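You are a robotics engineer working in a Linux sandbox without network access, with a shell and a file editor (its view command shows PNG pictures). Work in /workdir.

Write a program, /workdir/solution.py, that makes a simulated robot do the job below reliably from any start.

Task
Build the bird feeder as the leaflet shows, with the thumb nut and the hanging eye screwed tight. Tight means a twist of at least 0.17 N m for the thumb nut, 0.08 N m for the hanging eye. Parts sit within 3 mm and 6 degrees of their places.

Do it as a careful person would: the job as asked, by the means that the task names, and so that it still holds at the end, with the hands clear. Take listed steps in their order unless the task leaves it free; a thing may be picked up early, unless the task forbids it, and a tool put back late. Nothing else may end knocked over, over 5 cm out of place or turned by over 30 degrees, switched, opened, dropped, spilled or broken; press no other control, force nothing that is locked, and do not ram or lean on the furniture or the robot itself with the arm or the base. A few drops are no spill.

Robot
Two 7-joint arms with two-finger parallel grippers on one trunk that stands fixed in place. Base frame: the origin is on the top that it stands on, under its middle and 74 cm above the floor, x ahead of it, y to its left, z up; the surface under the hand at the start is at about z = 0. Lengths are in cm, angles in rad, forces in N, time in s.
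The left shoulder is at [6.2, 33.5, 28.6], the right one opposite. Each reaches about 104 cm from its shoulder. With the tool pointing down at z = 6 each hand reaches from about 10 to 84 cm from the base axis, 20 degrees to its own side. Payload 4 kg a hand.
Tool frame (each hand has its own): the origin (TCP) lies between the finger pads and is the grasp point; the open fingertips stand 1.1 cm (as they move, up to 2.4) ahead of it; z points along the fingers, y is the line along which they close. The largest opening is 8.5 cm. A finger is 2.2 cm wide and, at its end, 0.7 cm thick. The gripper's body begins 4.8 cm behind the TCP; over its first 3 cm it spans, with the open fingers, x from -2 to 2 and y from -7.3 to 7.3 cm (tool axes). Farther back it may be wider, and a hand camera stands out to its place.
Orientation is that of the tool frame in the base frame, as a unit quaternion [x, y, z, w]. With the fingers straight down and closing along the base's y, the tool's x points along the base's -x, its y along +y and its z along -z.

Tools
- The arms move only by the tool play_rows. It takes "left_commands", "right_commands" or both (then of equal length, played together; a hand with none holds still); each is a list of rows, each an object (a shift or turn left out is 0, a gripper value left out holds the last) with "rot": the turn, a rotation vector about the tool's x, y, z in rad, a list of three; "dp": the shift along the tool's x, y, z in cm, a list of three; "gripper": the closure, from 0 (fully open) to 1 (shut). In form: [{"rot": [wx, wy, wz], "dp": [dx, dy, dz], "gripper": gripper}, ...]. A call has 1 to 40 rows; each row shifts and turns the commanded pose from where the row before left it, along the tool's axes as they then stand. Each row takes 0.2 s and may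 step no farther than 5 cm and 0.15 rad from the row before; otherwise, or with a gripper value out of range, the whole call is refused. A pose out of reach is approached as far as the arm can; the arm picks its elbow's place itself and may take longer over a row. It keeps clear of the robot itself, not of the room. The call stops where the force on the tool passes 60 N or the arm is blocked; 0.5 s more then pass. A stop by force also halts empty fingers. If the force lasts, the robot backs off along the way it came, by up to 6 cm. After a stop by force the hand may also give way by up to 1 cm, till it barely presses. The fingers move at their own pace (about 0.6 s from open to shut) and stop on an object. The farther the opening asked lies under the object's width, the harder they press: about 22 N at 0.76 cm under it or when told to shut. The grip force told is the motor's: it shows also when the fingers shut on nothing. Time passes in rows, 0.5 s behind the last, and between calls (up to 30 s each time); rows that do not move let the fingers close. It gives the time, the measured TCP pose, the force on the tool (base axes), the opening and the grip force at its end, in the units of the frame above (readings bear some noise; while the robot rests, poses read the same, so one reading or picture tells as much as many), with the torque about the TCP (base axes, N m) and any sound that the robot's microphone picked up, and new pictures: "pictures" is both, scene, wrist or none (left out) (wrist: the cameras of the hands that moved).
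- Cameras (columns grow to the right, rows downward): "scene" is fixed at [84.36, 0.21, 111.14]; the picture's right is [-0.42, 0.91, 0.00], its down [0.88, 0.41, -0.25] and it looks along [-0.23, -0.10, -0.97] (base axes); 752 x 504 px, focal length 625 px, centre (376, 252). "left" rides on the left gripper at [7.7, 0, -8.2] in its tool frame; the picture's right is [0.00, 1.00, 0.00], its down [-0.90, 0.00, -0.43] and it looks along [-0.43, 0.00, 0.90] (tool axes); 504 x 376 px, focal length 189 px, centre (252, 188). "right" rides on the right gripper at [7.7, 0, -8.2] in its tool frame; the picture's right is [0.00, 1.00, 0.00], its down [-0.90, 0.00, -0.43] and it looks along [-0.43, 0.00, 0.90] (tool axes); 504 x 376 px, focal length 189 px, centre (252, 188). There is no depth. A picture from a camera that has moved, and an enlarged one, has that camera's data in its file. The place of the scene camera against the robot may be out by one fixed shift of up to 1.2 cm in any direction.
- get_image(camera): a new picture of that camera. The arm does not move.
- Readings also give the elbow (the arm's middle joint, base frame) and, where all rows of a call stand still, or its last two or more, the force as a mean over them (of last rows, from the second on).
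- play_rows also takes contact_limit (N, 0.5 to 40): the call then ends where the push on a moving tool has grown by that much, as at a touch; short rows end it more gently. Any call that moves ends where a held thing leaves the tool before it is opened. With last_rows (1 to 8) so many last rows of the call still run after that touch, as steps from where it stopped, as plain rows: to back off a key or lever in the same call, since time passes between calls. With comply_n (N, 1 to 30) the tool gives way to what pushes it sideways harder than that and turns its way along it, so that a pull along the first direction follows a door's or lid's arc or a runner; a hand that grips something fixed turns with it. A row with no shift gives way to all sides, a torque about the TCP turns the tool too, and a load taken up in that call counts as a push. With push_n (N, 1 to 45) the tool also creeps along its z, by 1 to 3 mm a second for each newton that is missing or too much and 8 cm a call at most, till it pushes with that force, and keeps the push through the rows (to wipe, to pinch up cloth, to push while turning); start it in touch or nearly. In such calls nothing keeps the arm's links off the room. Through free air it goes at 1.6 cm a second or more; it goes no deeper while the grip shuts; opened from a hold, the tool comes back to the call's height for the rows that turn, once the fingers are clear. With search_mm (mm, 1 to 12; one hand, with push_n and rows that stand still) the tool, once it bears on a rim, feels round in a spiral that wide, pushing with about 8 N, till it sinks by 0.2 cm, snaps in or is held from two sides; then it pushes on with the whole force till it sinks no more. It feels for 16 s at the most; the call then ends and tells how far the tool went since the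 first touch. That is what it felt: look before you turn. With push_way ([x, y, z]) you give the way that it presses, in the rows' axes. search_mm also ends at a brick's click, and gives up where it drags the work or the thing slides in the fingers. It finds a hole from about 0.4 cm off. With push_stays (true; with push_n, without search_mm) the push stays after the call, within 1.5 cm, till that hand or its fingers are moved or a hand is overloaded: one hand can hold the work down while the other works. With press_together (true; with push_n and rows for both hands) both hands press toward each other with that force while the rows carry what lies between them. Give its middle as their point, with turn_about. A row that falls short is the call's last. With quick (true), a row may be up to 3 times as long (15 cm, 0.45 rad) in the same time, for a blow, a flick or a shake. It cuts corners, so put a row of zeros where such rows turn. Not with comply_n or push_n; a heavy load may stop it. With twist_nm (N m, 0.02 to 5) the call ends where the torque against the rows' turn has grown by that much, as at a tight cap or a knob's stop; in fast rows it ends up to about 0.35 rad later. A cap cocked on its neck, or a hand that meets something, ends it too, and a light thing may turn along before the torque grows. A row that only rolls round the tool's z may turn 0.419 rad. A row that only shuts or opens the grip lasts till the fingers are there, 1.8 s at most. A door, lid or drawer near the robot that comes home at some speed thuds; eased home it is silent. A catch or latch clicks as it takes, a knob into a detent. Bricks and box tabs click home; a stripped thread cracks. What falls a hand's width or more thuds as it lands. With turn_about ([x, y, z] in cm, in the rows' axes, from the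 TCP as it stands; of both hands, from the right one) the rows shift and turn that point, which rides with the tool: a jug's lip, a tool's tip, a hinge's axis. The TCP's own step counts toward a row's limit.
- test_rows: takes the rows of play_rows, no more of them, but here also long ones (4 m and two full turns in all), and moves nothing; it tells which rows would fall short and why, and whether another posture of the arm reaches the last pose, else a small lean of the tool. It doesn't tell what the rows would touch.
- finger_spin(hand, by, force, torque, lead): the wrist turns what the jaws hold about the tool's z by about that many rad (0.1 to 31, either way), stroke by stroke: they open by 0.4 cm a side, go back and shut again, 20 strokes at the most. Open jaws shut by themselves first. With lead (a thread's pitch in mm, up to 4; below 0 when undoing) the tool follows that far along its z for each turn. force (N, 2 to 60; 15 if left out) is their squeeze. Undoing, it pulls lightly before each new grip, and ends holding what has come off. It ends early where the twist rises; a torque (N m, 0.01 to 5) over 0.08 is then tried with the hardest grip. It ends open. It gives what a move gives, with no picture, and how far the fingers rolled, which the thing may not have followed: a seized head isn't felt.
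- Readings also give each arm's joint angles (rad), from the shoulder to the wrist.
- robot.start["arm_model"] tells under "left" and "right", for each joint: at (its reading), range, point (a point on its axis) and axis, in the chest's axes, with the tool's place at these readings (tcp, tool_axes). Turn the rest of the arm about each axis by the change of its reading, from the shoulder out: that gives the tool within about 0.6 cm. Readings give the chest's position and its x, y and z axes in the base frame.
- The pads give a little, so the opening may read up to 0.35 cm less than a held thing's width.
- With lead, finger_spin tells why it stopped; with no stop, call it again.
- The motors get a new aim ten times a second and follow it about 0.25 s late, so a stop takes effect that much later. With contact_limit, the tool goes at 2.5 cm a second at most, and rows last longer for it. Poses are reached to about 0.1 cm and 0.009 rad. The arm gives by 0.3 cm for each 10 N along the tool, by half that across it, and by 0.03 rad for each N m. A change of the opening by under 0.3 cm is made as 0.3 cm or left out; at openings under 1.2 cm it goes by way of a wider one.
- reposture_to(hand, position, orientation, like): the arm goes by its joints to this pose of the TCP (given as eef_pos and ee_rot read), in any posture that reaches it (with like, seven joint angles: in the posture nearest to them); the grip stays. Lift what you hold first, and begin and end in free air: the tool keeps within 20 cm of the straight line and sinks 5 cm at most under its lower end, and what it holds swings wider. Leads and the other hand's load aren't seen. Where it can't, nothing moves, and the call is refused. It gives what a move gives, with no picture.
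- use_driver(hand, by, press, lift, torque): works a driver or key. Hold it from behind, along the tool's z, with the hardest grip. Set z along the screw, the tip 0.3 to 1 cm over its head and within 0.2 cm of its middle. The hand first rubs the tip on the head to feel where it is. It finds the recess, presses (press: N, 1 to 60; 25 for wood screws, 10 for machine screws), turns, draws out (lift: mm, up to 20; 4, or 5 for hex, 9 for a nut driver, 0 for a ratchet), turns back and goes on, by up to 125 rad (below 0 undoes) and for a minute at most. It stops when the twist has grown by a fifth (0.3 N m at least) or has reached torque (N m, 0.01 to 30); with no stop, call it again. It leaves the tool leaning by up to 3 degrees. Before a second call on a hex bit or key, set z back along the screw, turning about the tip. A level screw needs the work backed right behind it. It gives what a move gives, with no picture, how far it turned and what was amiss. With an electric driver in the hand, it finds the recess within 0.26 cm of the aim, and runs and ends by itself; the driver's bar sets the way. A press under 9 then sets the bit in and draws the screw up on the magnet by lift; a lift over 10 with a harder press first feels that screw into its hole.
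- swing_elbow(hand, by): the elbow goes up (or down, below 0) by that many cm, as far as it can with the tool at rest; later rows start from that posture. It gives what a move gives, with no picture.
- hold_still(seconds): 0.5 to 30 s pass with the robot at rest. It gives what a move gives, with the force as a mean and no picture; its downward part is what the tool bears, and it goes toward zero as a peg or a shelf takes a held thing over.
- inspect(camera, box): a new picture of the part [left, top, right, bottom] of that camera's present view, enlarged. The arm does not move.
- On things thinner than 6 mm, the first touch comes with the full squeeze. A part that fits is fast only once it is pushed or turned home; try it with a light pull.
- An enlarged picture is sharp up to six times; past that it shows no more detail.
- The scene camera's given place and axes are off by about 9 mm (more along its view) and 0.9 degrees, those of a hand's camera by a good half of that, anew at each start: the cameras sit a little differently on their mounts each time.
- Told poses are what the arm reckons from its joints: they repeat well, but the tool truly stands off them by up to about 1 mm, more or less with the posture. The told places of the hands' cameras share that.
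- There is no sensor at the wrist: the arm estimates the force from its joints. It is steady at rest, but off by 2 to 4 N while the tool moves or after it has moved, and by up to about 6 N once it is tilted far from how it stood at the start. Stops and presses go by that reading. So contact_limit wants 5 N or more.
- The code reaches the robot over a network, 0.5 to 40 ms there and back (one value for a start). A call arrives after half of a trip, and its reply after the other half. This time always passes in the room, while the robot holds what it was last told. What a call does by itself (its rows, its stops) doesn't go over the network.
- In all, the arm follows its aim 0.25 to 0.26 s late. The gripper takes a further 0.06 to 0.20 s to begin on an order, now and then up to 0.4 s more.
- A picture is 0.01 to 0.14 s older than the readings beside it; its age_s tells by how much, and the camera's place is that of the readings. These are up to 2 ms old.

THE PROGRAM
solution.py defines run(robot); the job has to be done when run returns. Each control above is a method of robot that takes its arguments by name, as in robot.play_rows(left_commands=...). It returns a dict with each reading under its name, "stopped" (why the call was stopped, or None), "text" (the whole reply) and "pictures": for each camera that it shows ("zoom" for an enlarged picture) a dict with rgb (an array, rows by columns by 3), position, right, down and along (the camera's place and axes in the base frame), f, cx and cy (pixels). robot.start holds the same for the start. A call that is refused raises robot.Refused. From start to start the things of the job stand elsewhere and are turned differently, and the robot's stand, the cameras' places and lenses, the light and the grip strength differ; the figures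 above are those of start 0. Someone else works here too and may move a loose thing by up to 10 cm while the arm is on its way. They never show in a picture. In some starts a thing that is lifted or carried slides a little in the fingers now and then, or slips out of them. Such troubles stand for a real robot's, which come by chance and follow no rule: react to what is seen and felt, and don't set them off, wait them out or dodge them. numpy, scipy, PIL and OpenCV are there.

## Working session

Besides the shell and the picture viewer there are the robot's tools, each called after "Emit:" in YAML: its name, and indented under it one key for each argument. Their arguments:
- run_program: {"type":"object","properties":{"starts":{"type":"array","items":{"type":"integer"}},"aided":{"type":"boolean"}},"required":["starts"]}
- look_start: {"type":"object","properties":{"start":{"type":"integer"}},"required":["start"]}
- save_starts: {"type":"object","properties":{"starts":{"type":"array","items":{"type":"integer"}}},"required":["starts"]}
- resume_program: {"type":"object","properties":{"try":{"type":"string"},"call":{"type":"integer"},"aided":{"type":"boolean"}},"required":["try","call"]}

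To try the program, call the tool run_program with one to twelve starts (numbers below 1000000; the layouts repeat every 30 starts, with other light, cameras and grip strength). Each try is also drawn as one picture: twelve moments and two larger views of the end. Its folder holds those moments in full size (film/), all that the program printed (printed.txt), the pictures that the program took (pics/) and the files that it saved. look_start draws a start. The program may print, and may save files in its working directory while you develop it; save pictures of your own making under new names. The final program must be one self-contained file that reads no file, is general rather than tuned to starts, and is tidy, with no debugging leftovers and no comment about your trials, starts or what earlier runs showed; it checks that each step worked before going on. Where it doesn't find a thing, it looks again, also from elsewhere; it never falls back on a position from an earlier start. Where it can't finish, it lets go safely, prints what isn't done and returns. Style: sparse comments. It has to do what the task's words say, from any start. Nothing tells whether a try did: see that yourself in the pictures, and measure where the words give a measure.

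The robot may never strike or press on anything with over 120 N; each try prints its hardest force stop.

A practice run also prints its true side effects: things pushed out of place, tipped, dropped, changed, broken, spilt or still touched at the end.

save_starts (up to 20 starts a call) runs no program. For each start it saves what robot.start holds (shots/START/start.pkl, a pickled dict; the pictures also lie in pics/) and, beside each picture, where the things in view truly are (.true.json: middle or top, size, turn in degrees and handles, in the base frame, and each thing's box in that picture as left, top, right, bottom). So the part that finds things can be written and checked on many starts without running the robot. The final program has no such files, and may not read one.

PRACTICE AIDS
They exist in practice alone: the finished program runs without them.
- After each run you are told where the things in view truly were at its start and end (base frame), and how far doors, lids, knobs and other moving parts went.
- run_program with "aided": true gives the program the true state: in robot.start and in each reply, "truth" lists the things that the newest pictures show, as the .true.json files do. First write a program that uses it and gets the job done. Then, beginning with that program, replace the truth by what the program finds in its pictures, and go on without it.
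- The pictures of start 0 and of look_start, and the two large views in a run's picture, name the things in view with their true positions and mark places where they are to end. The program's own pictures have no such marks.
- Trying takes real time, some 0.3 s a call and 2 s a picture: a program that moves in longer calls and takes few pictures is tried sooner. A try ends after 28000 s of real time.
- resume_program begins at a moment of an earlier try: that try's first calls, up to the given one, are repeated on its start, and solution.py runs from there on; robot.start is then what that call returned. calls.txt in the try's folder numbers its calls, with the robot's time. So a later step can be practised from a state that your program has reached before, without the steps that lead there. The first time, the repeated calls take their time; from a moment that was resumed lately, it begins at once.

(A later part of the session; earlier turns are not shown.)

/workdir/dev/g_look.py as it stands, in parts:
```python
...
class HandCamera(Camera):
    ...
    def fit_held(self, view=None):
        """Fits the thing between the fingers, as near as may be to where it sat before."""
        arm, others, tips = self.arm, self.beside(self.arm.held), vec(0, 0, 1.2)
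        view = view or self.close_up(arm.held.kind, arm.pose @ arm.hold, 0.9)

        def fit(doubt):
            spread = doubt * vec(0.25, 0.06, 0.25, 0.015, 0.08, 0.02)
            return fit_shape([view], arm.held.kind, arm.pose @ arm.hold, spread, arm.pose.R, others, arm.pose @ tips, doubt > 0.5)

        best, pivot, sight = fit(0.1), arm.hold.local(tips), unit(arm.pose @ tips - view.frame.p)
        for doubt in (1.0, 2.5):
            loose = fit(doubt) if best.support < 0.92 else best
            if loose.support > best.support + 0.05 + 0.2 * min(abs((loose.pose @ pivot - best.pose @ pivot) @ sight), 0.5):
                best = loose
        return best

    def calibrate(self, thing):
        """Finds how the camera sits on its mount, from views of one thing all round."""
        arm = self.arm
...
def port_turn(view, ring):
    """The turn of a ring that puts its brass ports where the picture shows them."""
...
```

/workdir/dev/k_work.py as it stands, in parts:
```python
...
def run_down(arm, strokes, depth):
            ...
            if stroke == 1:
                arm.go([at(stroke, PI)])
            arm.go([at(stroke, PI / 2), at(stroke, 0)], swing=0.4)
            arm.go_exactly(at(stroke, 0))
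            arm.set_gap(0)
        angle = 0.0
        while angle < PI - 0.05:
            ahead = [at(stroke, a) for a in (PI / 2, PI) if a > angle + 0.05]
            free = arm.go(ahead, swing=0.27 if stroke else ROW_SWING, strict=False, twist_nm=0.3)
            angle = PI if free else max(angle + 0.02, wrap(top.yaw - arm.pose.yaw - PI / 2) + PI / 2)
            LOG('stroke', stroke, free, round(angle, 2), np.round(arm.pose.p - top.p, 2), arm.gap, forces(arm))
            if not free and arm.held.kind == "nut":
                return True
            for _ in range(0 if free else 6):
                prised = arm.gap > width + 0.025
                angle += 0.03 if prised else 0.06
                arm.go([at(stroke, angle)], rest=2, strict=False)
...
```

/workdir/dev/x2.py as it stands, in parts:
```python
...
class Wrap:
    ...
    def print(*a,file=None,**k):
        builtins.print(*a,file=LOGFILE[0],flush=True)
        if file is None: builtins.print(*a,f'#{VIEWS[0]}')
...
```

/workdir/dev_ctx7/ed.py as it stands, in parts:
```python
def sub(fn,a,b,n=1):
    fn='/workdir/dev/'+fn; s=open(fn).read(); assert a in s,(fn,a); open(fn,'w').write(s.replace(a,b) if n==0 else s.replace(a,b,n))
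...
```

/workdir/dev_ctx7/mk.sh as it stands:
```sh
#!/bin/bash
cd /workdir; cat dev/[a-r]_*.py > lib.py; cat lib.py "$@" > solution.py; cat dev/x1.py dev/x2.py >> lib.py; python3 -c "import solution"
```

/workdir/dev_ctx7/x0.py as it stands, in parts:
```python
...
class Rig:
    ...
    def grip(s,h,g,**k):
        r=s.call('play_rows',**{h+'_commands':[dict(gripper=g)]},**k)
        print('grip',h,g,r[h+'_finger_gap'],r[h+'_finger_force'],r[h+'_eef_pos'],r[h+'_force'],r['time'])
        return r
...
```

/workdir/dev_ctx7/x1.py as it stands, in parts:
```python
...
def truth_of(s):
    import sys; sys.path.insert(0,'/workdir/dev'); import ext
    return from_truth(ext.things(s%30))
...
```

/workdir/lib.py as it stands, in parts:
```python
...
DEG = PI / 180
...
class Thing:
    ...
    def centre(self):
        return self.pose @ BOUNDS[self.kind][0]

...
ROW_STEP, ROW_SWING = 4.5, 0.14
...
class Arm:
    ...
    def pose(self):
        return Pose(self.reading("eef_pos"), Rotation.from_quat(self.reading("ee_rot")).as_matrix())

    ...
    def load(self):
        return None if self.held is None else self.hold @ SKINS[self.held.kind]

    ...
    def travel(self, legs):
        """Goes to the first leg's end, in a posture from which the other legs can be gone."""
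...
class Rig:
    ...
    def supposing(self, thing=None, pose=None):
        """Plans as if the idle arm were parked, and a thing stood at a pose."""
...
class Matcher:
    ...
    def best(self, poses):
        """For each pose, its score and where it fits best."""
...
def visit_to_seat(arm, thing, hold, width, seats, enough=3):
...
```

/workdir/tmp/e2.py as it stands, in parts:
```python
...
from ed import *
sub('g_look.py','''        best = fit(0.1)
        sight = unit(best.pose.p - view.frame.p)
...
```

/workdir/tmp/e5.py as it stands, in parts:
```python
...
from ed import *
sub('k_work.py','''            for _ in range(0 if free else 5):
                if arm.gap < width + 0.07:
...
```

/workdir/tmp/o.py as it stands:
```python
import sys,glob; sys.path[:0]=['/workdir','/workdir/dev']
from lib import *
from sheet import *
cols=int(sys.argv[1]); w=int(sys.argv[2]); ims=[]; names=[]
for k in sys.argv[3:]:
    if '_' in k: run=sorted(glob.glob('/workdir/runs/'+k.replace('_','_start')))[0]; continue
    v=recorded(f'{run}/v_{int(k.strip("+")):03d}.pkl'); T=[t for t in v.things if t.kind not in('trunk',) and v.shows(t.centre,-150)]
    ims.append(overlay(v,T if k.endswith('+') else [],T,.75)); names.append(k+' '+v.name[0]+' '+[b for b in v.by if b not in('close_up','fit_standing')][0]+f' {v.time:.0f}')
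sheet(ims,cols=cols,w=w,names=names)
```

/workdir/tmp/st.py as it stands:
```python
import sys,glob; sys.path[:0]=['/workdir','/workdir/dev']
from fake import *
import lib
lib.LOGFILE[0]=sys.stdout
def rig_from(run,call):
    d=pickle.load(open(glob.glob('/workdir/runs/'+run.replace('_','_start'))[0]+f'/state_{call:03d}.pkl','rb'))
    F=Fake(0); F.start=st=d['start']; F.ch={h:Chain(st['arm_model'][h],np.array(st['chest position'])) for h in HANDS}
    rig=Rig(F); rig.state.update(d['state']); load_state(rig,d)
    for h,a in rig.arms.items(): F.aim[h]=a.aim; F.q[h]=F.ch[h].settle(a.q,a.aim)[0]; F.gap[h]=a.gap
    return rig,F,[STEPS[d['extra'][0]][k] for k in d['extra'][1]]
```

View /workdir/tmp/a.jpg

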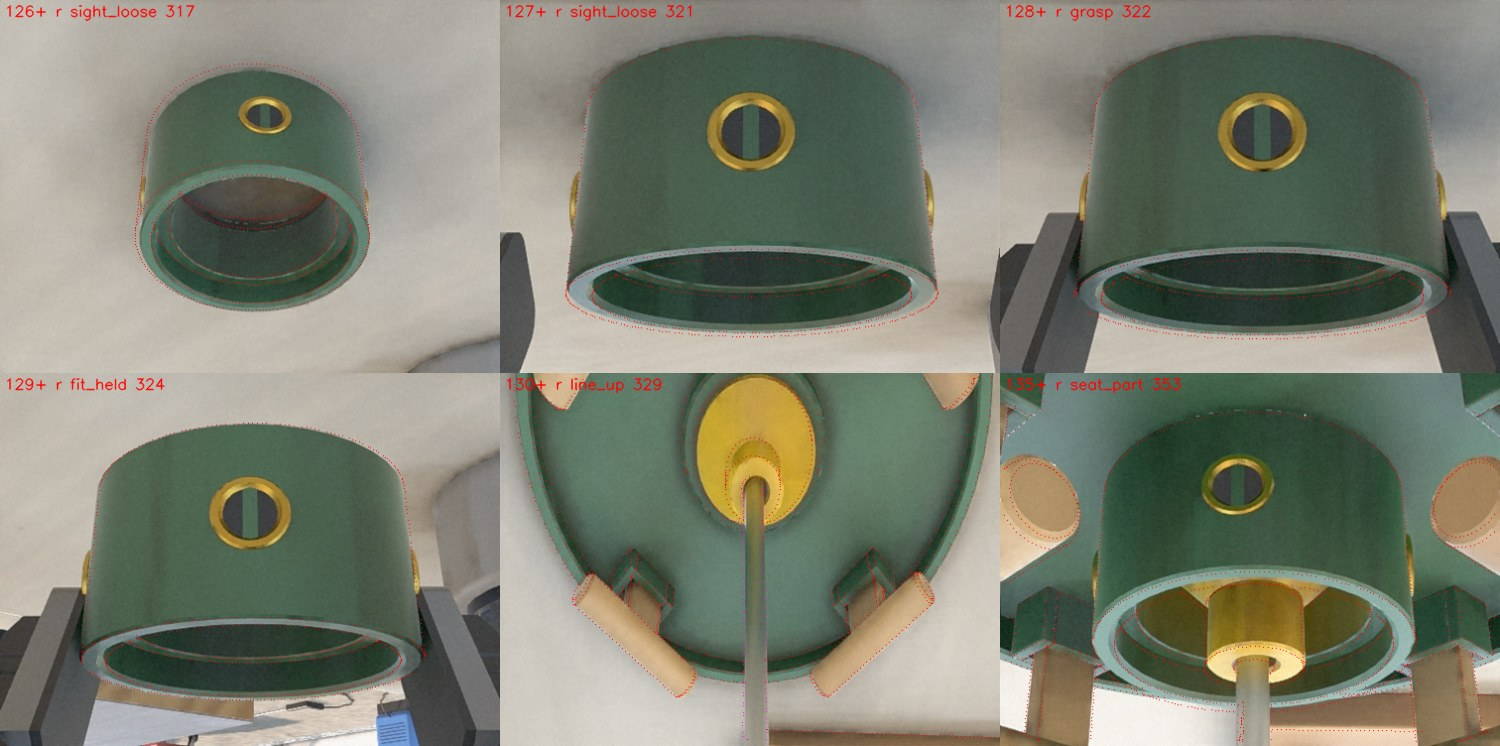

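```bash
cd /workdir; cat > tmp/e6.py <<'EOF'
import sys; sys.path.insert(0,'/workdir/dev')
from ed import *
sub('g_look.py','''                best = loose
        return best
''','''                best = loose
        if arm.held.kind == "ring":
            best.pose = best.pose @ port_turn(view, Thing("ring", best.pose))
        return best
''')
sub('k_work.py','swing=0.27 if stroke else ROW_SWING','swing=0.12')
EOF
python3 tmp/e6.py; bash dev/mk.sh dev/x1.py dev/x2.py dev/t_all.py; python3 tmp/tr.py 036_14 perch | cut -c1-200; sed -n '/gone scene perch 0.03/,$p' runs/036_start14/log.txt | cut -c1-160 | grep -v "hop\|hold\|lower\|base\|confirm scene" | head -70; cat > tmp/nf.py <<'EOF'
from st import *
rig,F,seats=rig_from('036_14',296)
for t in rig.things: print(t.kind,t.centre.round(1),round(t.pose.tilt/DEG),round(t.pose.yaw/DEG),t.pose.R[2].round(2),round(t.doubt,2),t.fitted)
EOF
cd tmp; python3 nf.py
```

```text
001 complete ('perch', [35.7, -20.0, 2.3], -73.0, 0) ('perch', [81.0, -22.8, 2.3], 170.0, 0) ('perch', [70.1, -31.7, 2.3], 121.0, 0) ('perch', [61.7, -26.9, 2.3], -133.0, 0)
003 calibrate ('holder', [57.3, -20.5, 1.1], 135.0, 0)
052 grasp ('perch', [80.9, -22.8, 2.3], 170.0, 0)
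053 fit_held ('perch', [81.0, -22.9, 9.4], 170.0, 0)
054 complete ('perch', [65.7, -31.2, 1.9], -171.0, 62) ('perch', [70.4, -38.4, 2.3], -146.0, 71) ('perch', [60.6, -28.1, 2.2], -134.0, 38)
055 confirm ('perch', [65.3, -33.5, 0.5], -102.0, 86) ('perch', [71.2, -38.0, 0.5], -149.0, 86) ('perch', [60.5, -28.2, 1.6], -134.0, 62)
075 fit_held ('perch', [35.7, -19.9, 9.3], -73.0, 0)
076 line_up ('perch', [44.4, 0.0, 10.1], 72.0, 0)
078 fit_held ('perch', [44.4, 0.1, 6.9], 72.0, 0)
080 fit_held ('perch', [44.4, 0.1, 3.1], 73.0, 0)
081 seat_part ('perch', [44.4, 0.1, 3.1], 73.0, 1)
087 grasp ('perch', [71.1, -38.1, 0.5], -149.0, 86)
088 fit_held ('perch', [71.2, -38.0, 7.4], -149.0, 85)
089 check_surroundings ('perch', [32.5, -1.4, 7.5], -160.0, 85)
092 lay ('perch', [32.5, -1.4, 0.5], -160.0, 86)
099 fit_held ('perch', [32.5, -1.3, 7.5], -160.0, 86)
100 check_surroundings ('perch', [33.1, -3.1, 9.2], 41.0, 0)
101 review ('perch', [33.2, -3.1, 9.3], 40.0, 0)
102 check_surroundings ('perch', [33.1, -3.1, 9.3], 40.0, 0)
104 lay ('perch', [33.1, -3.1, 2.3], 41.0, 0)
110 grasp ('perch', [33.1, -3.0, 2.3], 41.0, 0)
111 fit_held ('perch', [33.1, -3.1, 9.3], 41.0, 0)
112 line_up ('perch', [48.5, -7.8, 10.1], -17.0, 0)
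114 fit_held ('perch', [48.5, -7.7, 6.8], -17.0, 0)
115 line_up ('perch', [48.5, -7.7, 6.9], -17.0, 0)
116 fit_held ('perch', [48.5, -7.7, 3.1], -17.0, 1)
119 check_surroundings ('perch', [48.5, -7.7, 3.1], -17.0, 0)
124 fit_held ('perch', [65.4, -33.5, 7.5], -102.0, 86)
125 check_surroundings ('perch', [33.0, -2.9, 9.3], 39.0, 1)
126 check_surroundings ('perch', [32.9, -2.9, 9.4], 39.0, 1)
127 fit_held ('perch', [33.0, -2.9, 9.4], 39.0, 1)
128 lay ('perch', [33.1, -3.0, 2.3], 40.0, 0)
134 grasp ('perch', [33.0, -3.1, 2.3], 40.0, 1)
135 fit_held ('perch', [33.0, -3.1, 9.3], 40.0, 1)
136 line_up ('perch', [56.3, -3.5, 10.3], -107.0, 1)
138 fit_held ('perch', [56.2, -3.5, 7.0], -107.0, 1)
140 fit_held ('perch', [56.2, -3.6, 4.3], -107.0, 0)
141 fit_held ('perch', [56.3, -3.6, 4.4], -107.0, 0)
142 fit_held ('perch', [56.2, -3.6, 3.1], -107.0, 0)
   gone scene perch 0.03 [-0.12 -0.18  0.01] #63
   spots perch [(0.35, 26.0, -12.0), (0.46, 54.0, -19.0), (0.32, 41.0, 12.0), (0.58, 61.0, -27.0), (0.45, 57.0, -16.0), (0.7, 67.0, -34.0), (0.42, 52.0, 6.0), (
   spots perch [] #68
   spots perch [(0.42, 59.0, -14.0), (0.45, 57.0, -16.0), (0.47, 52.0, -21.0), (0.4, 51.0, -22.0)] #68
   TAKE perch right [ 36. -20.   4.] False 1.0 147.6 #69
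   loose perch 0.95 385 [-0.06  0.02 -0.08] #72
   loose perch 0.98 411 [-0.01 -0.03 -0.08] #73
   closed 4.98 0.97 [ 0.01 -0.04  0.09] #74
   -- call 136 t 173.4 #75
   after 0.94 [-0.06  0.07 -0.03] 0.1 t 189.7 #81
   -- call 150 t 189.7 #81
   TAKE perch right [ 72. -39.   1.] False 1.0 189.7 #82
   loose perch 0.87 329 [-0.02 -0.08 -0.03] #85
   loose perch 0.96 439 [-0.03  0.01 -0.03] #86
   closed 5.02 0.88 [ 0.01 -0.1   0.03] #87
   -- call 164 t 205.3 #88
   LAY [32.  1.  0.] 86 #88
   -- call 175 t 217.7 #92
   TAKE perch right [33. -3.  1.] False 1.0 217.7 #93
   loose perch 0.96 343 [ 0.02 -0.01 -0.08] #96
   loose perch 0.93 398 [-0.02  0.04 -0.11] #97
   closed 5.02 0.9 [-0.04  0.03  0.08] #98
   -- call 189 t 229.3 #99
   LAY [33. -3.  0.] 0 #99
   -- call 201 t 242.8 #104
   TAKE perch right [33. -3.  4.] False 1.0 242.8 #105
   loose perch 0.94 404 [ 0.03 -0.06 -0.07] #108
   loose perch 0.98 413 [-0.    0.01 -0.06] #109
   closed 4.98 0.98 [ 0.01 -0.06  0.07] #110
   -- call 215 t 255.4 #111
   after 0.92 [ 0.02 -0.04 -0.02] 0.1 t 270.0 #117
   -- call 230 t 270.0 #117
   TAKE perch right [ 67. -34.   1.] False 1.0 270.0 #118
   loose perch 0.8 392 [ 0.    0.06 -0.11] #121
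   loose perch 0.83 407 [ 0.01 -0.02 -0.09] #122
   closed 5.02 0.79 [0.02 0.01 0.07] #123
   -- call 244 t 284.2 #124
   LAY [33. -3.  0.] 0 #124
   -- call 255 t 299.6 #128
   TAKE perch right [33. -3.  4.] False 1.0 299.6 #129
   loose perch 0.93 398 [ 0.04 -0.11 -0.08] #132
   loose perch 0.8 413 [ 0.02  0.01 -0.12] #133
   closed 5.02 0.73 [ 0.03 -0.07  0.04] #134
   -- call 269 t 313.4 #135
   after 0.92 [ 0.02 -0.01 -0.04] 0.3 t 344.5 #143
   -- call 296 t 344.5 #143
Setback: no way to take the perch is free.
   -- call 297 t 344.5 #144
Setback: no way to take the perch is free.
   -- call 298 t 344.5 #145
Setback: no way to take the perch is free.
   -- call 299 t 344.5 #146
Setback: no way to take the perch is free.
Stopped: no way to take the perch is free. Not done: perch, cone, ring, tube, ring, tube, roof, nut, eye
trunk [0.  0.  5.5] 0 0 [0. 0. 1.] 0.0 False
base [50.2 -1.7  0.8] 0 28 [0. 0. 1.] 0.0 False
leaflet [ 32.2 -49.4  13.2] 0 149 [0. 0. 1.] 0.86 False
holder [ 57.3 -20.5   0.6] 0 135 [0. 0. 1.] 0.09 False
roof [ 61.4 -42.5   2.7] 0 0 [0. 0. 1.] 0.06 False
ring [ 25.5 -12.4   1.6] 0 0 [0. 0. 1.] 0.06 False
ring [40.7 12.   1.6] 0 0 [0. 0. 1.] 0.06 False
perch [44.3  0.2  4.8] 0 -107 [0. 0. 1.] 0.0 True
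cone [35.5 22.9  1.4] 0 0 [0. 0. 1.] 0.09 False
nut [12.7 -2.3  0.7] 0 0 [0. 0. 1.] 0.08 False
tube [20.5  6.9  2.7] 0 0 [0. 0. 1.] 0.07 False
tube [31.4 10.2  2.7] 0 0 [0. 0. 1.] 0.07 False
eye [ 41.4 -30.8   1.2] 108 144 [ 0.    0.95 -0.31] 0.07 False
perch [48.4 -7.6  4.8] 0 163 [0. 0. 1.] 0.0 True
perch [56.2 -3.5  4.8] 0 73 [0. 0. 1.] 0.0 True
perch [ 51.6 -22.8   0.6] 86 -135 [0.   1.   0.07] 0.31 False
```

```bash
cd /workdir; grep -n -B14 "slipped" runs/036_start14/log.txt | cut -c1-250; sed -n 98,107p runs/036_start14/calls.txt; grep -n "#6[4-8]" runs/036_start14/log.txt | cut -c1-200; cat > tmp/nf.py <<'EOF'
from st import *
rig,F,seats=rig_from('036_14',103)
a=[a for a in rig.arms.values() if a.held][0]; print(a.name,a.pose.p,a.q)
with rig.supposing(): v=visit_to_seat(a,a.held,a.hold,a.grip.width,seats)
go=Arm.go
def g(s,poses,**k): print([p.p.round() for p in poses],[round(p.yaw/DEG) for p in poses]); return go(s,poses,**k)
Arm.go=g
a.travel(v.legs)
EOF
cd tmp; python3 nf.py; cd ..; python3 tmp/o.py 3 600 036_14 54 64+ 65+ 66+ 67+ 143+
```

```text
42-   cal left base 5 0.32 [-0.01  0.01 -0.05] [50.363 -1.841  0.   ] yaw 27.57 tilt [0. 0.] 94.2 #46
43-   -- call 81 t 94.2 #46
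44-   TAKE perch right [ 81. -23.   4.] False 1.0 94.2 #47
45-   hop 0.03 0.02 108.8 #47
46-   hop 0.01 0.03 112.7 #47
47-   hop 0.04 0.05 116.6 #47
48-   hop 0.03 0.05 120.5 #47
49-   loose perch 0.89 343 [ 0.05  0.04 -0.05] #50
50-   loose perch 0.94 414 [-0.01 -0.02 -0.03] #51
51-   closed 4.98 0.95 [0.   0.02 0.04] #52
52-   hold 0.94 [-0.02 -0.    0.  ] [ 0. -0. -0.] 4.98 #53
53-   -- call 103 t 131.5 #53
54-   stopped: stopped in row 7 (right hand): the held thing left the tool; the commanded pose is now the measured one #53
55-   heard: thud #53
56:Setback: the perch slipped out of the fingers.
98 127.9 s play_rows
99 127.9 s inspect
100 129.7 s play_rows
101 129.8 s inspect
102 131.5 s play_rows
103 131.5 s inspect
104 131.9 s test_rows
105 134.1 s play_rows
106 134.1 s get_image
107 136.2 s inspect
87:   confirm scene perch 0.78 0.91 [ 70.1 -35.9   0.3] 86 True #64
88:   confirm scene perch 0.79 0.9 [ 63.1 -32.9   0.3] 86 True #65
89:   confirm scene perch 0.62 0.29 [ 61.3 -27.5   0. ] 0 True #66
90:   confirm scene perch 0.57 0.23 [ 61.1 -27.6  -0. ] 0 True #66
91:   confirm scene perch 0.54 0.06 [ 60.7 -27.4   0. ] 0 True #66
92:   confirm scene perch 0.46 0.29 [ 52.4 -20.2   0. ] 0 True #67
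93:   confirm scene perch 0.44 0.26 [ 54.7 -19.5   0. ] 0 True #67
94:   confirm scene perch 0.35 0.19 [ 53.8 -19.5   0. ] 0 True #67
95:   confirm scene perch 0.35 0.22 [ 54.3 -19.1  -0. ] 0 True #67
96:   confirm scene perch 0.43 0.21 [ 56.4 -17.6  -0. ] 0 True #68
97:   confirm scene perch 0.43 0.32 [ 55.1 -17.5   0. ] 0 True #68
98:   confirm scene perch 0.34 0.08 [ 56.8 -16.9   0. ] 0 True #68
99:   confirm scene perch 0.32 0.17 [ 56.7 -16.8   0. ] 0 True #68
100:   confirm scene perch 0.3 0.64 [ 58.2 -21.7   0.3] 86 True #68
101:   confirm scene perch 0.3 0.2 [ 57.6 -20.7   1.5] 86 True #68
102:   spots perch [] #68
103:   spots perch [(0.42, 59.0, -14.0), (0.45, 57.0, -16.0), (0.47, 52.0, -21.0), (0.4, 51.0, -22.0)] #68
right [ 80.9  -23.26  11.71] [[-0.155  1.346 -0.035  0.328 -0.702  1.478 -1.522]]
[array([ 67., -21.,  40.])] [-100]
   hop 0.0 0.0 11.9 #0
   hop 0.0 0.0 21.9 #0
   hop 0.0 0.0 31.9 #0
[array([44.,  0., 12.])] [162]
```

View /workdir/tmp/a.jpg

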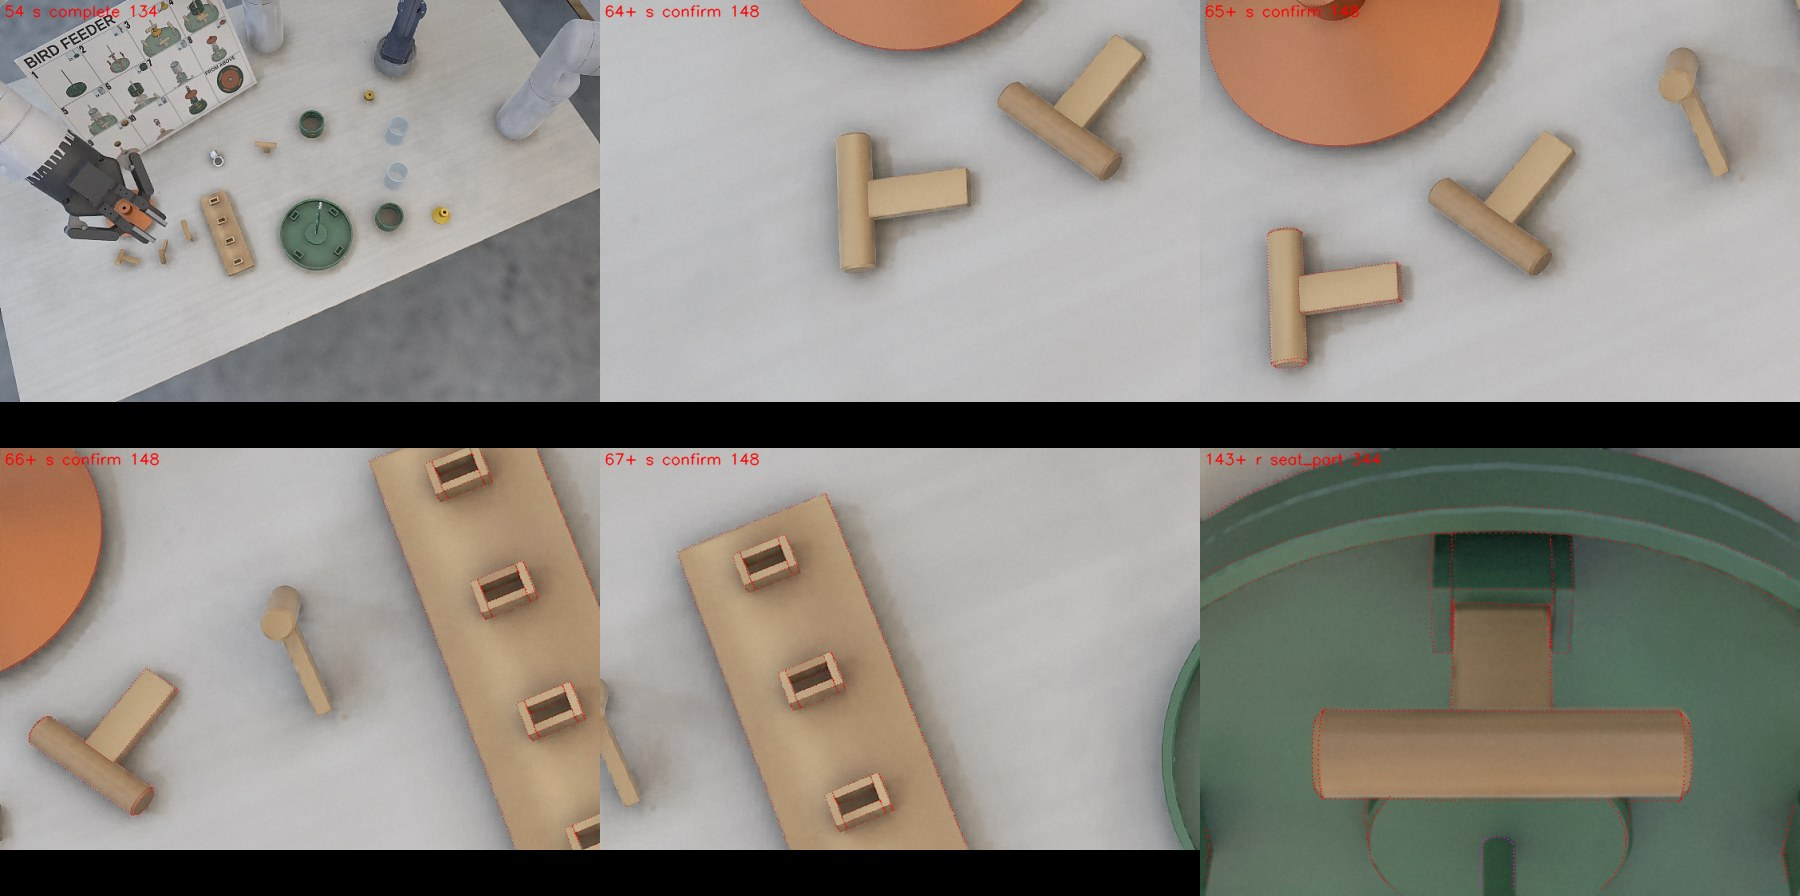

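```bash
cd /workdir; sed -n '102,112p' runs/036_start14/log.txt | cut -c1-200; python3 - <<'EOF'
import pickle,glob,numpy as np
for k in range(54,72):
    d=pickle.load(open(f'/workdir/runs/036_start14/v_{k:03d}.pkl','rb'))
    print(k,d['by'][:3],[(np.round(t[1],1).tolist(),round(np.degrees(np.arccos(t[2][2,2])))) for t in d['things'] if t[0]=='perch'])
EOF
grep -n "confirm" runs/036_start14/log.txt | sed -n '/#6[01]/p'; grep -c . runs/036_start14/log.txt; sed -n 76,87p runs/036_start14/log.txt | cut -c1-150
```

```text
   spots perch [] #68
   spots perch [(0.42, 59.0, -14.0), (0.45, 57.0, -16.0), (0.47, 52.0, -21.0), (0.4, 51.0, -22.0)] #68
   confirm scene perch 0.46 0.32 [ 51.3 -21.3   0. ] 0 True #69
   confirm scene perch 0.46 0.38 [ 52.  -22.2  -0. ] 0 True #69
   confirm scene perch 0.36 0.25 [ 51.2 -22.5   0. ] 0 True #69
   confirm scene perch 0.34 0.13 [ 51.9 -22.    0. ] 0 True #69
   confirm scene perch 0.33 0.84 [ 54.4 -25.6   0.3] 86 True #69
   confirm scene perch 0.33 0.23 [ 53.7 -24.6   1.5] 86 True #69
   TAKE perch right [ 36. -20.   4.] False 1.0 147.6 #69
   loose perch 0.95 385 [-0.06  0.02 -0.08] #72
   loose perch 0.98 411 [-0.01 -0.03 -0.08] #73
54 ['complete', 'survey', 'advance'] [([61.7, -26.8, 0.0], 0), ([70.2, -31.6, 0.0], 0), ([35.7, -20.0, 0.0], 0)]
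55 ['close_up', 'confirm', 'find'] [([61.7, -26.8, 0.0], 0), ([70.2, -31.6, 0.0], 0), ([35.7, -20.0, 0.0], 0)]
56 ['close_up', 'confirm', 'find'] [([61.7, -26.8, 0.0], 0), ([70.2, -31.6, 0.0], 0), ([35.7, -20.0, 0.0], 0)]
57 ['close_up', 'confirm', 'find'] [([61.7, -26.8, 0.0], 0), ([70.2, -31.6, 0.0], 0), ([35.7, -20.0, 0.0], 0)]
58 ['close_up', 'confirm', 'find'] [([61.7, -26.8, 0.0], 0), ([70.2, -31.6, 0.0], 0), ([35.7, -20.0, 0.0], 0)]
59 ['close_up', 'confirm', 'find'] [([61.7, -26.8, 0.0], 0), ([70.2, -31.6, 0.0], 0), ([35.7, -20.0, 0.0], 0)]
60 ['close_up', 'confirm', 'find'] [([61.7, -26.8, 0.0], 0), ([70.2, -31.6, 0.0], 0), ([35.7, -20.0, 0.0], 0)]
61 ['complete', 'survey', 'advance'] [([61.7, -26.8, 0.0], 0), ([70.2, -31.6, 0.0], 0), ([35.7, -20.0, 0.0], 0)]
62 ['close_up', 'fit_standing', 'review'] [([61.7, -26.8, 0.0], 0), ([70.2, -31.6, 0.0], 0), ([35.7, -20.0, 0.0], 0)]
63 ['close_up', 'fit_standing', 'review'] [([70.2, -31.6, 0.0], 0), ([35.7, -20.0, 0.0], 0)]
64 ['close_up', 'confirm', 'find'] [([35.7, -20.0, 0.0], 0)]
65 ['close_up', 'confirm', 'find'] [([35.7, -20.0, 0.0], 0), ([70.1, -35.9, 0.3], 86)]
66 ['close_up', 'confirm', 'find'] [([35.7, -20.0, 0.0], 0), ([70.1, -35.9, 0.3], 86), ([63.1, -32.9, 0.3], 86)]
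67 ['close_up', 'confirm', 'find'] [([35.7, -20.0, 0.0], 0), ([70.1, -35.9, 0.3], 86), ([63.1, -32.9, 0.3], 86)]
68 ['close_up', 'confirm', 'find'] [([35.7, -20.0, 0.0], 0), ([70.1, -35.9, 0.3], 86), ([63.1, -32.9, 0.3], 86)]
69 ['close_up', 'confirm', 'find'] [([35.7, -20.0, 0.0], 0), ([70.1, -35.9, 0.3], 86), ([63.1, -32.9, 0.3], 86)]
70 ['check_surroundings', 'grasp', 'take'] [([35.7, -20.0, 0.0], 0), ([70.1, -35.9, 0.3], 86), ([63.1, -32.9, 0.3], 86), ([54.4, -25.6, 0.3], 86)]
71 ['check_surroundings', 'grasp', 'take'] [([35.7, -20.0, 0.0], 0), ([70.1, -35.9, 0.3], 86), ([63.1, -32.9, 0.3], 86), ([54.4, -25.6, 0.3], 86)]
80:   confirm scene perch 0.48 0.33 [ 52.  -22.3   0. ] 0 True #60
81:   confirm scene perch 0.47 0.29 [ 51.1 -21.5  -0. ] 0 True #60
82:   confirm scene perch 0.37 0.02 [ 51.9 -22.2   0. ] 0 True #60
83:   confirm scene perch 0.37 0.26 [ 51.  -22.3   0. ] 0 True #60
190
   confirm scene perch 0.37 0.03 [ 52. -22.   0.] 0 True #58
   confirm scene perch 0.36 0.25 [ 51.2 -22.4   0. ] 0 True #58
   confirm scene perch 0.38 0.33 [ 58.2 -16.    0. ] 0 True #59
   confirm scene perch 0.38 0.25 [ 58.1 -16.1  -0. ] 0 True #59
   confirm scene perch 0.48 0.33 [ 52.  -22.3   0. ] 0 True #60
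   confirm scene perch 0.47 0.29 [ 51.1 -21.5  -0. ] 0 True #60
   confirm scene perch 0.37 0.02 [ 51.9 -22.2   0. ] 0 True #60
   confirm scene perch 0.37 0.26 [ 51.  -22.3   0. ] 0 True #60
   gone scene perch 0.29 [-0.12 -0.33  0.01] #62
   gone scene perch 0.03 [-0.12 -0.18  0.01] #63
   spots perch [(0.35, 26.0, -12.0), (0.46, 54.0, -19.0), (0.32, 41.0, 12.0), (0.58, 61.0, -27.0), (0.45, 57.0, -16.0), (0.7, 67.0, -34.0), (0.42, 52.
   confirm scene perch 0.78 0.91 [ 70.1 -35.9   0.3] 86 True #64
```

```bash
cd /workdir && ls dev && wc -l dev/*.py && cat dev/mk.sh && cat dev/ed.py && cat dev/t_all.py dev/x1.py dev/x2.py
```

```text
a_base.py
b_kin.py
c_solid.py
d_parts.py
dims.py
e_move.py
ed.py
ext.py
f_see.py
f_spot.py
fake.py
g_look.py
gv.py
h_plan.py
k_work.py
m_main.py
mk.sh
sheet.py
t1.py
t2.py
t3.py
t4.py
t_all.py
t_drop.py
t_res.py
t_survey.py
t_x.py
x0.py
x1.py
x2.py
x3.py
   125 dev/a_base.py
    85 dev/b_kin.py
   182 dev/c_solid.py
    90 dev/d_parts.py
    25 dev/dims.py
   444 dev/e_move.py
     4 dev/ed.py
    17 dev/ext.py
   259 dev/f_see.py
   193 dev/f_spot.py
    41 dev/fake.py
   305 dev/g_look.py
    18 dev/gv.py
   338 dev/h_plan.py
   423 dev/k_work.py
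   122 dev/m_main.py
     9 dev/sheet.py
    48 dev/t1.py
     7 dev/t2.py
    18 dev/t3.py
     9 dev/t4.py
     1 dev/t_all.py
     3 dev/t_drop.py
     6 dev/t_res.py
     6 dev/t_survey.py
    14 dev/t_x.py
    49 dev/x0.py
    25 dev/x1.py
    73 dev/x2.py
    29 dev/x3.py
  2968 total
#!/bin/bash
cd /workdir; cat dev/[a-r]_*.py > lib.py; cat lib.py "$@" > solution.py; cat dev/x1.py dev/x2.py >> lib.py; python3 -c "import solution"
def sub(fn,a,b,n=1):
    fn='/workdir/dev/'+fn; s=open(fn).read(); assert a in s,(fn,a); open(fn,'w').write(s.replace(a,b) if n==0 else s.replace(a,b,n))
def between(fn,a,b,new):
    fn='/workdir/dev/'+fn; s=open(fn).read(); i=s.index(a); j=s.index(b,i) if b else len(s); open(fn,'w').write(s[:i]+new+s[j:])
def run(robot): dev_run(robot)
import pickle, time, json
NAMES={'feeder base':'base','perch':'perch','seed cone':'cone','port ring':'ring','seed tube':'tube','feeder roof':'roof','thumb nut':'nut','hanging eye':'eye','leaflet':'leaflet','perch holder':'holder'}
def from_truth(T):
    out=[]
    for t in T:
        k=NAMES[t['name']]; R=rot_z(t['yaw']*DEG)
        if t['tilt']: R=R@rot_x(t['tilt']*DEG)
        out.append(Thing(k,Pose(np.array(t['centre'])-R@vec(0,0,t['size'][2]/2),R)))
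        if not t['tilt']: out[-1].pose.p[2]=t['foot_top_z'][0]
    return out
def overlay(view,things,others=(),gamma=.7,col=(0,0,255)):
    im=(255*(view.rgb[:,:,::-1]/255.)**gamma).astype(np.uint8).copy()
    for t in things:
        P,W,O=seen_edges(view,t,[o for o in others if o is not t],500)
        for u,o in zip(view.project(t.pose@P),O):
            x,y=np.rint(u).astype(int); im[y,x]=col if o else (255,0,255)
    return im
def fingers(gap):
    p,r=hand_solids(gap); return p+r[:7]
def load_view(fn,which='zoom',err=None):
    d=pickle.load(open(fn,'rb')); return View(d[which],err,table_colour(View(d['full'])),(Pose(*d['pose']),fingers(d['gap'])))
def truth_of(s):
    import sys; sys.path.insert(0,'/workdir/dev'); import ext
    return from_truth(ext.things(s%30))
def show(p): return f"{np.round(p.p,3)} yaw {p.yaw/DEG:.2f} tilt {np.round(p.R[:2,2]/DEG,2)}"
import base64, os
import inspect as _insp
np.set_printoptions(legacy='1.25',suppress=True)
def forces(a): return f"F{np.round(a.reading('force'),1)} M{np.round(a.reading('moment'),2)}"
import builtins; T0=time.time()
LOGFILE=[None]; VIEWS=[0]; CALLS=[0]
def LOG(*a): print('  ',*a,f'#{VIEWS[0]}',file=LOGFILE[0],flush=True)
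def record_views(cls):
    old=cls.view
    def view(s,*a,**k):
        v=old(s,*a,**k); rig=s.rig; VIEWS[0]+=1; st=_insp.stack(0); arm=getattr(s,'arm',None)
        pickle.dump(dict(jpg=cv2.imencode('.jpg',v.rgb,[1,97,cv2.IMWRITE_JPEG_SAMPLING_FACTOR,cv2.IMWRITE_JPEG_SAMPLING_FACTOR_444])[1],told=(v.told.p,v.told.R),f=v.f,mid=v.middle,err=(s.error.p,s.error.R),white=s.white,tool=arm and (arm.pose.p,arm.pose.R),gap=arm and arm.gap,balls=v.balls,
          things=[(t.kind,t.pose.p,t.pose.R,t.doubt,t.fitted) for t in rig.things],held=rig.things.index(arm.held) if arm and arm.held else None,by=[f.function for f in st[1:5]],time=rig.state['time'],arm=s.name,truth=rig.state.get('truth')),open(f'v_{VIEWS[0]:03d}.pkl','wb'))
        return v
    cls.view=view
def recorded(fn):
    d=pickle.load(open(fn,'rb')); p,R=d['told']
    v=View(dict(rgb=cv2.imdecode(d['jpg'],1),position=p,right=R[:,0],down=R[:,1],along=R[:,2],f=d['f'],cx=d['mid'][0]+.5,cy=d['mid'][1]+.5),Pose(*d['err']),d['white'],d['tool'] and (Pose(*d['tool']),fingers(d['gap'])),d.get('balls',()))
    v.things=[Thing(k,Pose(p,R),do,f) for k,p,R,do,f in d['things']]; v.held=None if d['held'] is None else v.things[d['held']]; v.by=d['by']; v.tool=d['tool'] and Pose(*d['tool']); v.time=d['time']; v.gap=d['gap']; v.name=d['arm']; v.truth=d.get('truth')
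    return v
def save_state(rig,name,extra=None):
    cam=lambda c:dict(err=(c.error.p,c.error.R),cal=c.calibrated,white=c.white)
    d=dict(things=[(t.kind,t.pose.p,t.pose.R,t.doubt,t.fitted) for t in rig.things],
      arms={n:dict(cam(a.camera),held=rig.things.index(a.held) if a.held else None,hold=(a.hold.p,a.hold.R) if a.held else None,aim=(a.aim.p,a.aim.R),grip=(a.grip.tool.p,a.grip.tool.R,a.grip.width,a.grip.cost,a.grip.final) if a.held else None) for n,a in rig.arms.items()},
      scene=cam(rig.scene),start=rig.first,ground=rig.ground,active=rig.active and rig.active.name,extra=extra,lost={k:(p.p,p.R) for k,p in rig.lost.items()},state={k:v for k,v in rig.state.items() if k!='pictures'})
    pickle.dump(d,open(f'state_{name}.pkl','wb'))
def load_state(rig,d):
    rig.things=[Thing(k,Pose(p,R),do,f) for k,p,R,do,f in d['things']]
    def cam(c,e): c.error=Pose(*e['err']); c.calibrated=e['cal']; c.white=e['white']; c.wide.frame=c.wide.told@c.error
    cam(rig.scene,d['scene'])
    for n,a in rig.arms.items():
        e=d['arms'][n]; cam(a.camera,e); a.aim=Pose(*e['aim'])
        if e['held'] is not None: a.held=rig.things[e['held']]; a.hold=Pose(*e['hold']); g=e['grip']; a.grip=Grip(Pose(*g[:2]),*g[2:])
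    rig.ground=d['ground']; rig.active=rig.arms.get(d['active']); rig.lost={k:Pose(*p) for k,p in d['lost'].items()}
class Wrap:
    def __init__(s,robot,start): s.r=robot; s.start=start
    def __getattr__(s,k):
        f=getattr(s.r,k)
        if k=='Refused': return f
        def g(**a):
            try: r=f(**a)
            except s.r.Refused as e: LOG('REFUSED',k,str(e)[:200],np.round(a.get('like',0),2)); raise
            CALLS[0]+=1
            if time.time()-T0>5400: builtins.print('TOO LONG'); raise SystemExit
            if k=='test_rows' and 'fall short' in r['text']: LOG('TEST',r['text'][:400])
            if k=='reposture_to': pass
            if r.get('stopped') and 'changed by as much as was asked' not in r['stopped']: LOG('stopped:',r['stopped'][:200])
            for line in r['text'].splitlines():
                if 'sound' in line.lower() or 'heard' in line.lower(): LOG(line[:150])
            return r
        return g
def dev_run(robot,state=None,stop=None):
    global Rig, advance, print, STEPS
    import builtins, traceback
    LOGFILE[0]=open('log.txt','w'); record_views(HandCamera); record_views(SceneCamera)
    def print(*a,file=None,**k):
        builtins.print(*a,file=LOGFILE[0],flush=True)
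        if file is None: builtins.print(*a,f'#{VIEWS[0]}')
    d=state and pickle.load(open(state,'rb')); RealRig,real_advance=Rig,advance
    if d: STEPS=[[STEPS[d['extra'][0]][k] for k in d['extra'][1]]]+STEPS[d['extra'][0]+1:]; skipped=d['extra'][0]
    def Rig(w):
        rig=RealRig(w); rig.first=dict(w.start)
        if d: rig.state.update(robot.start); rig.state.update(robot.hold_still(seconds=.5)); load_state(rig,d)
        return rig
    def advance(rig,seats):
        n=[k for k,s in enumerate(ALL_STEPS) if seats[0] in s][0]
        save_state(rig,f'{CALLS[0]:03d}',(n,[ALL_STEPS[n].index(s) for s in seats])); LOG('-- call',CALLS[0],'t',rig.state['time'])
        if stop is not None: stop(rig,n)
        real_advance(rig,seats)
    try: main_run(Wrap(robot,d['start'] if d else robot.start))
    except SystemExit: pass
    except Exception: print(traceback.format_exc()[-1500:])
ALL_STEPS=list(STEPS); main_run=run
```

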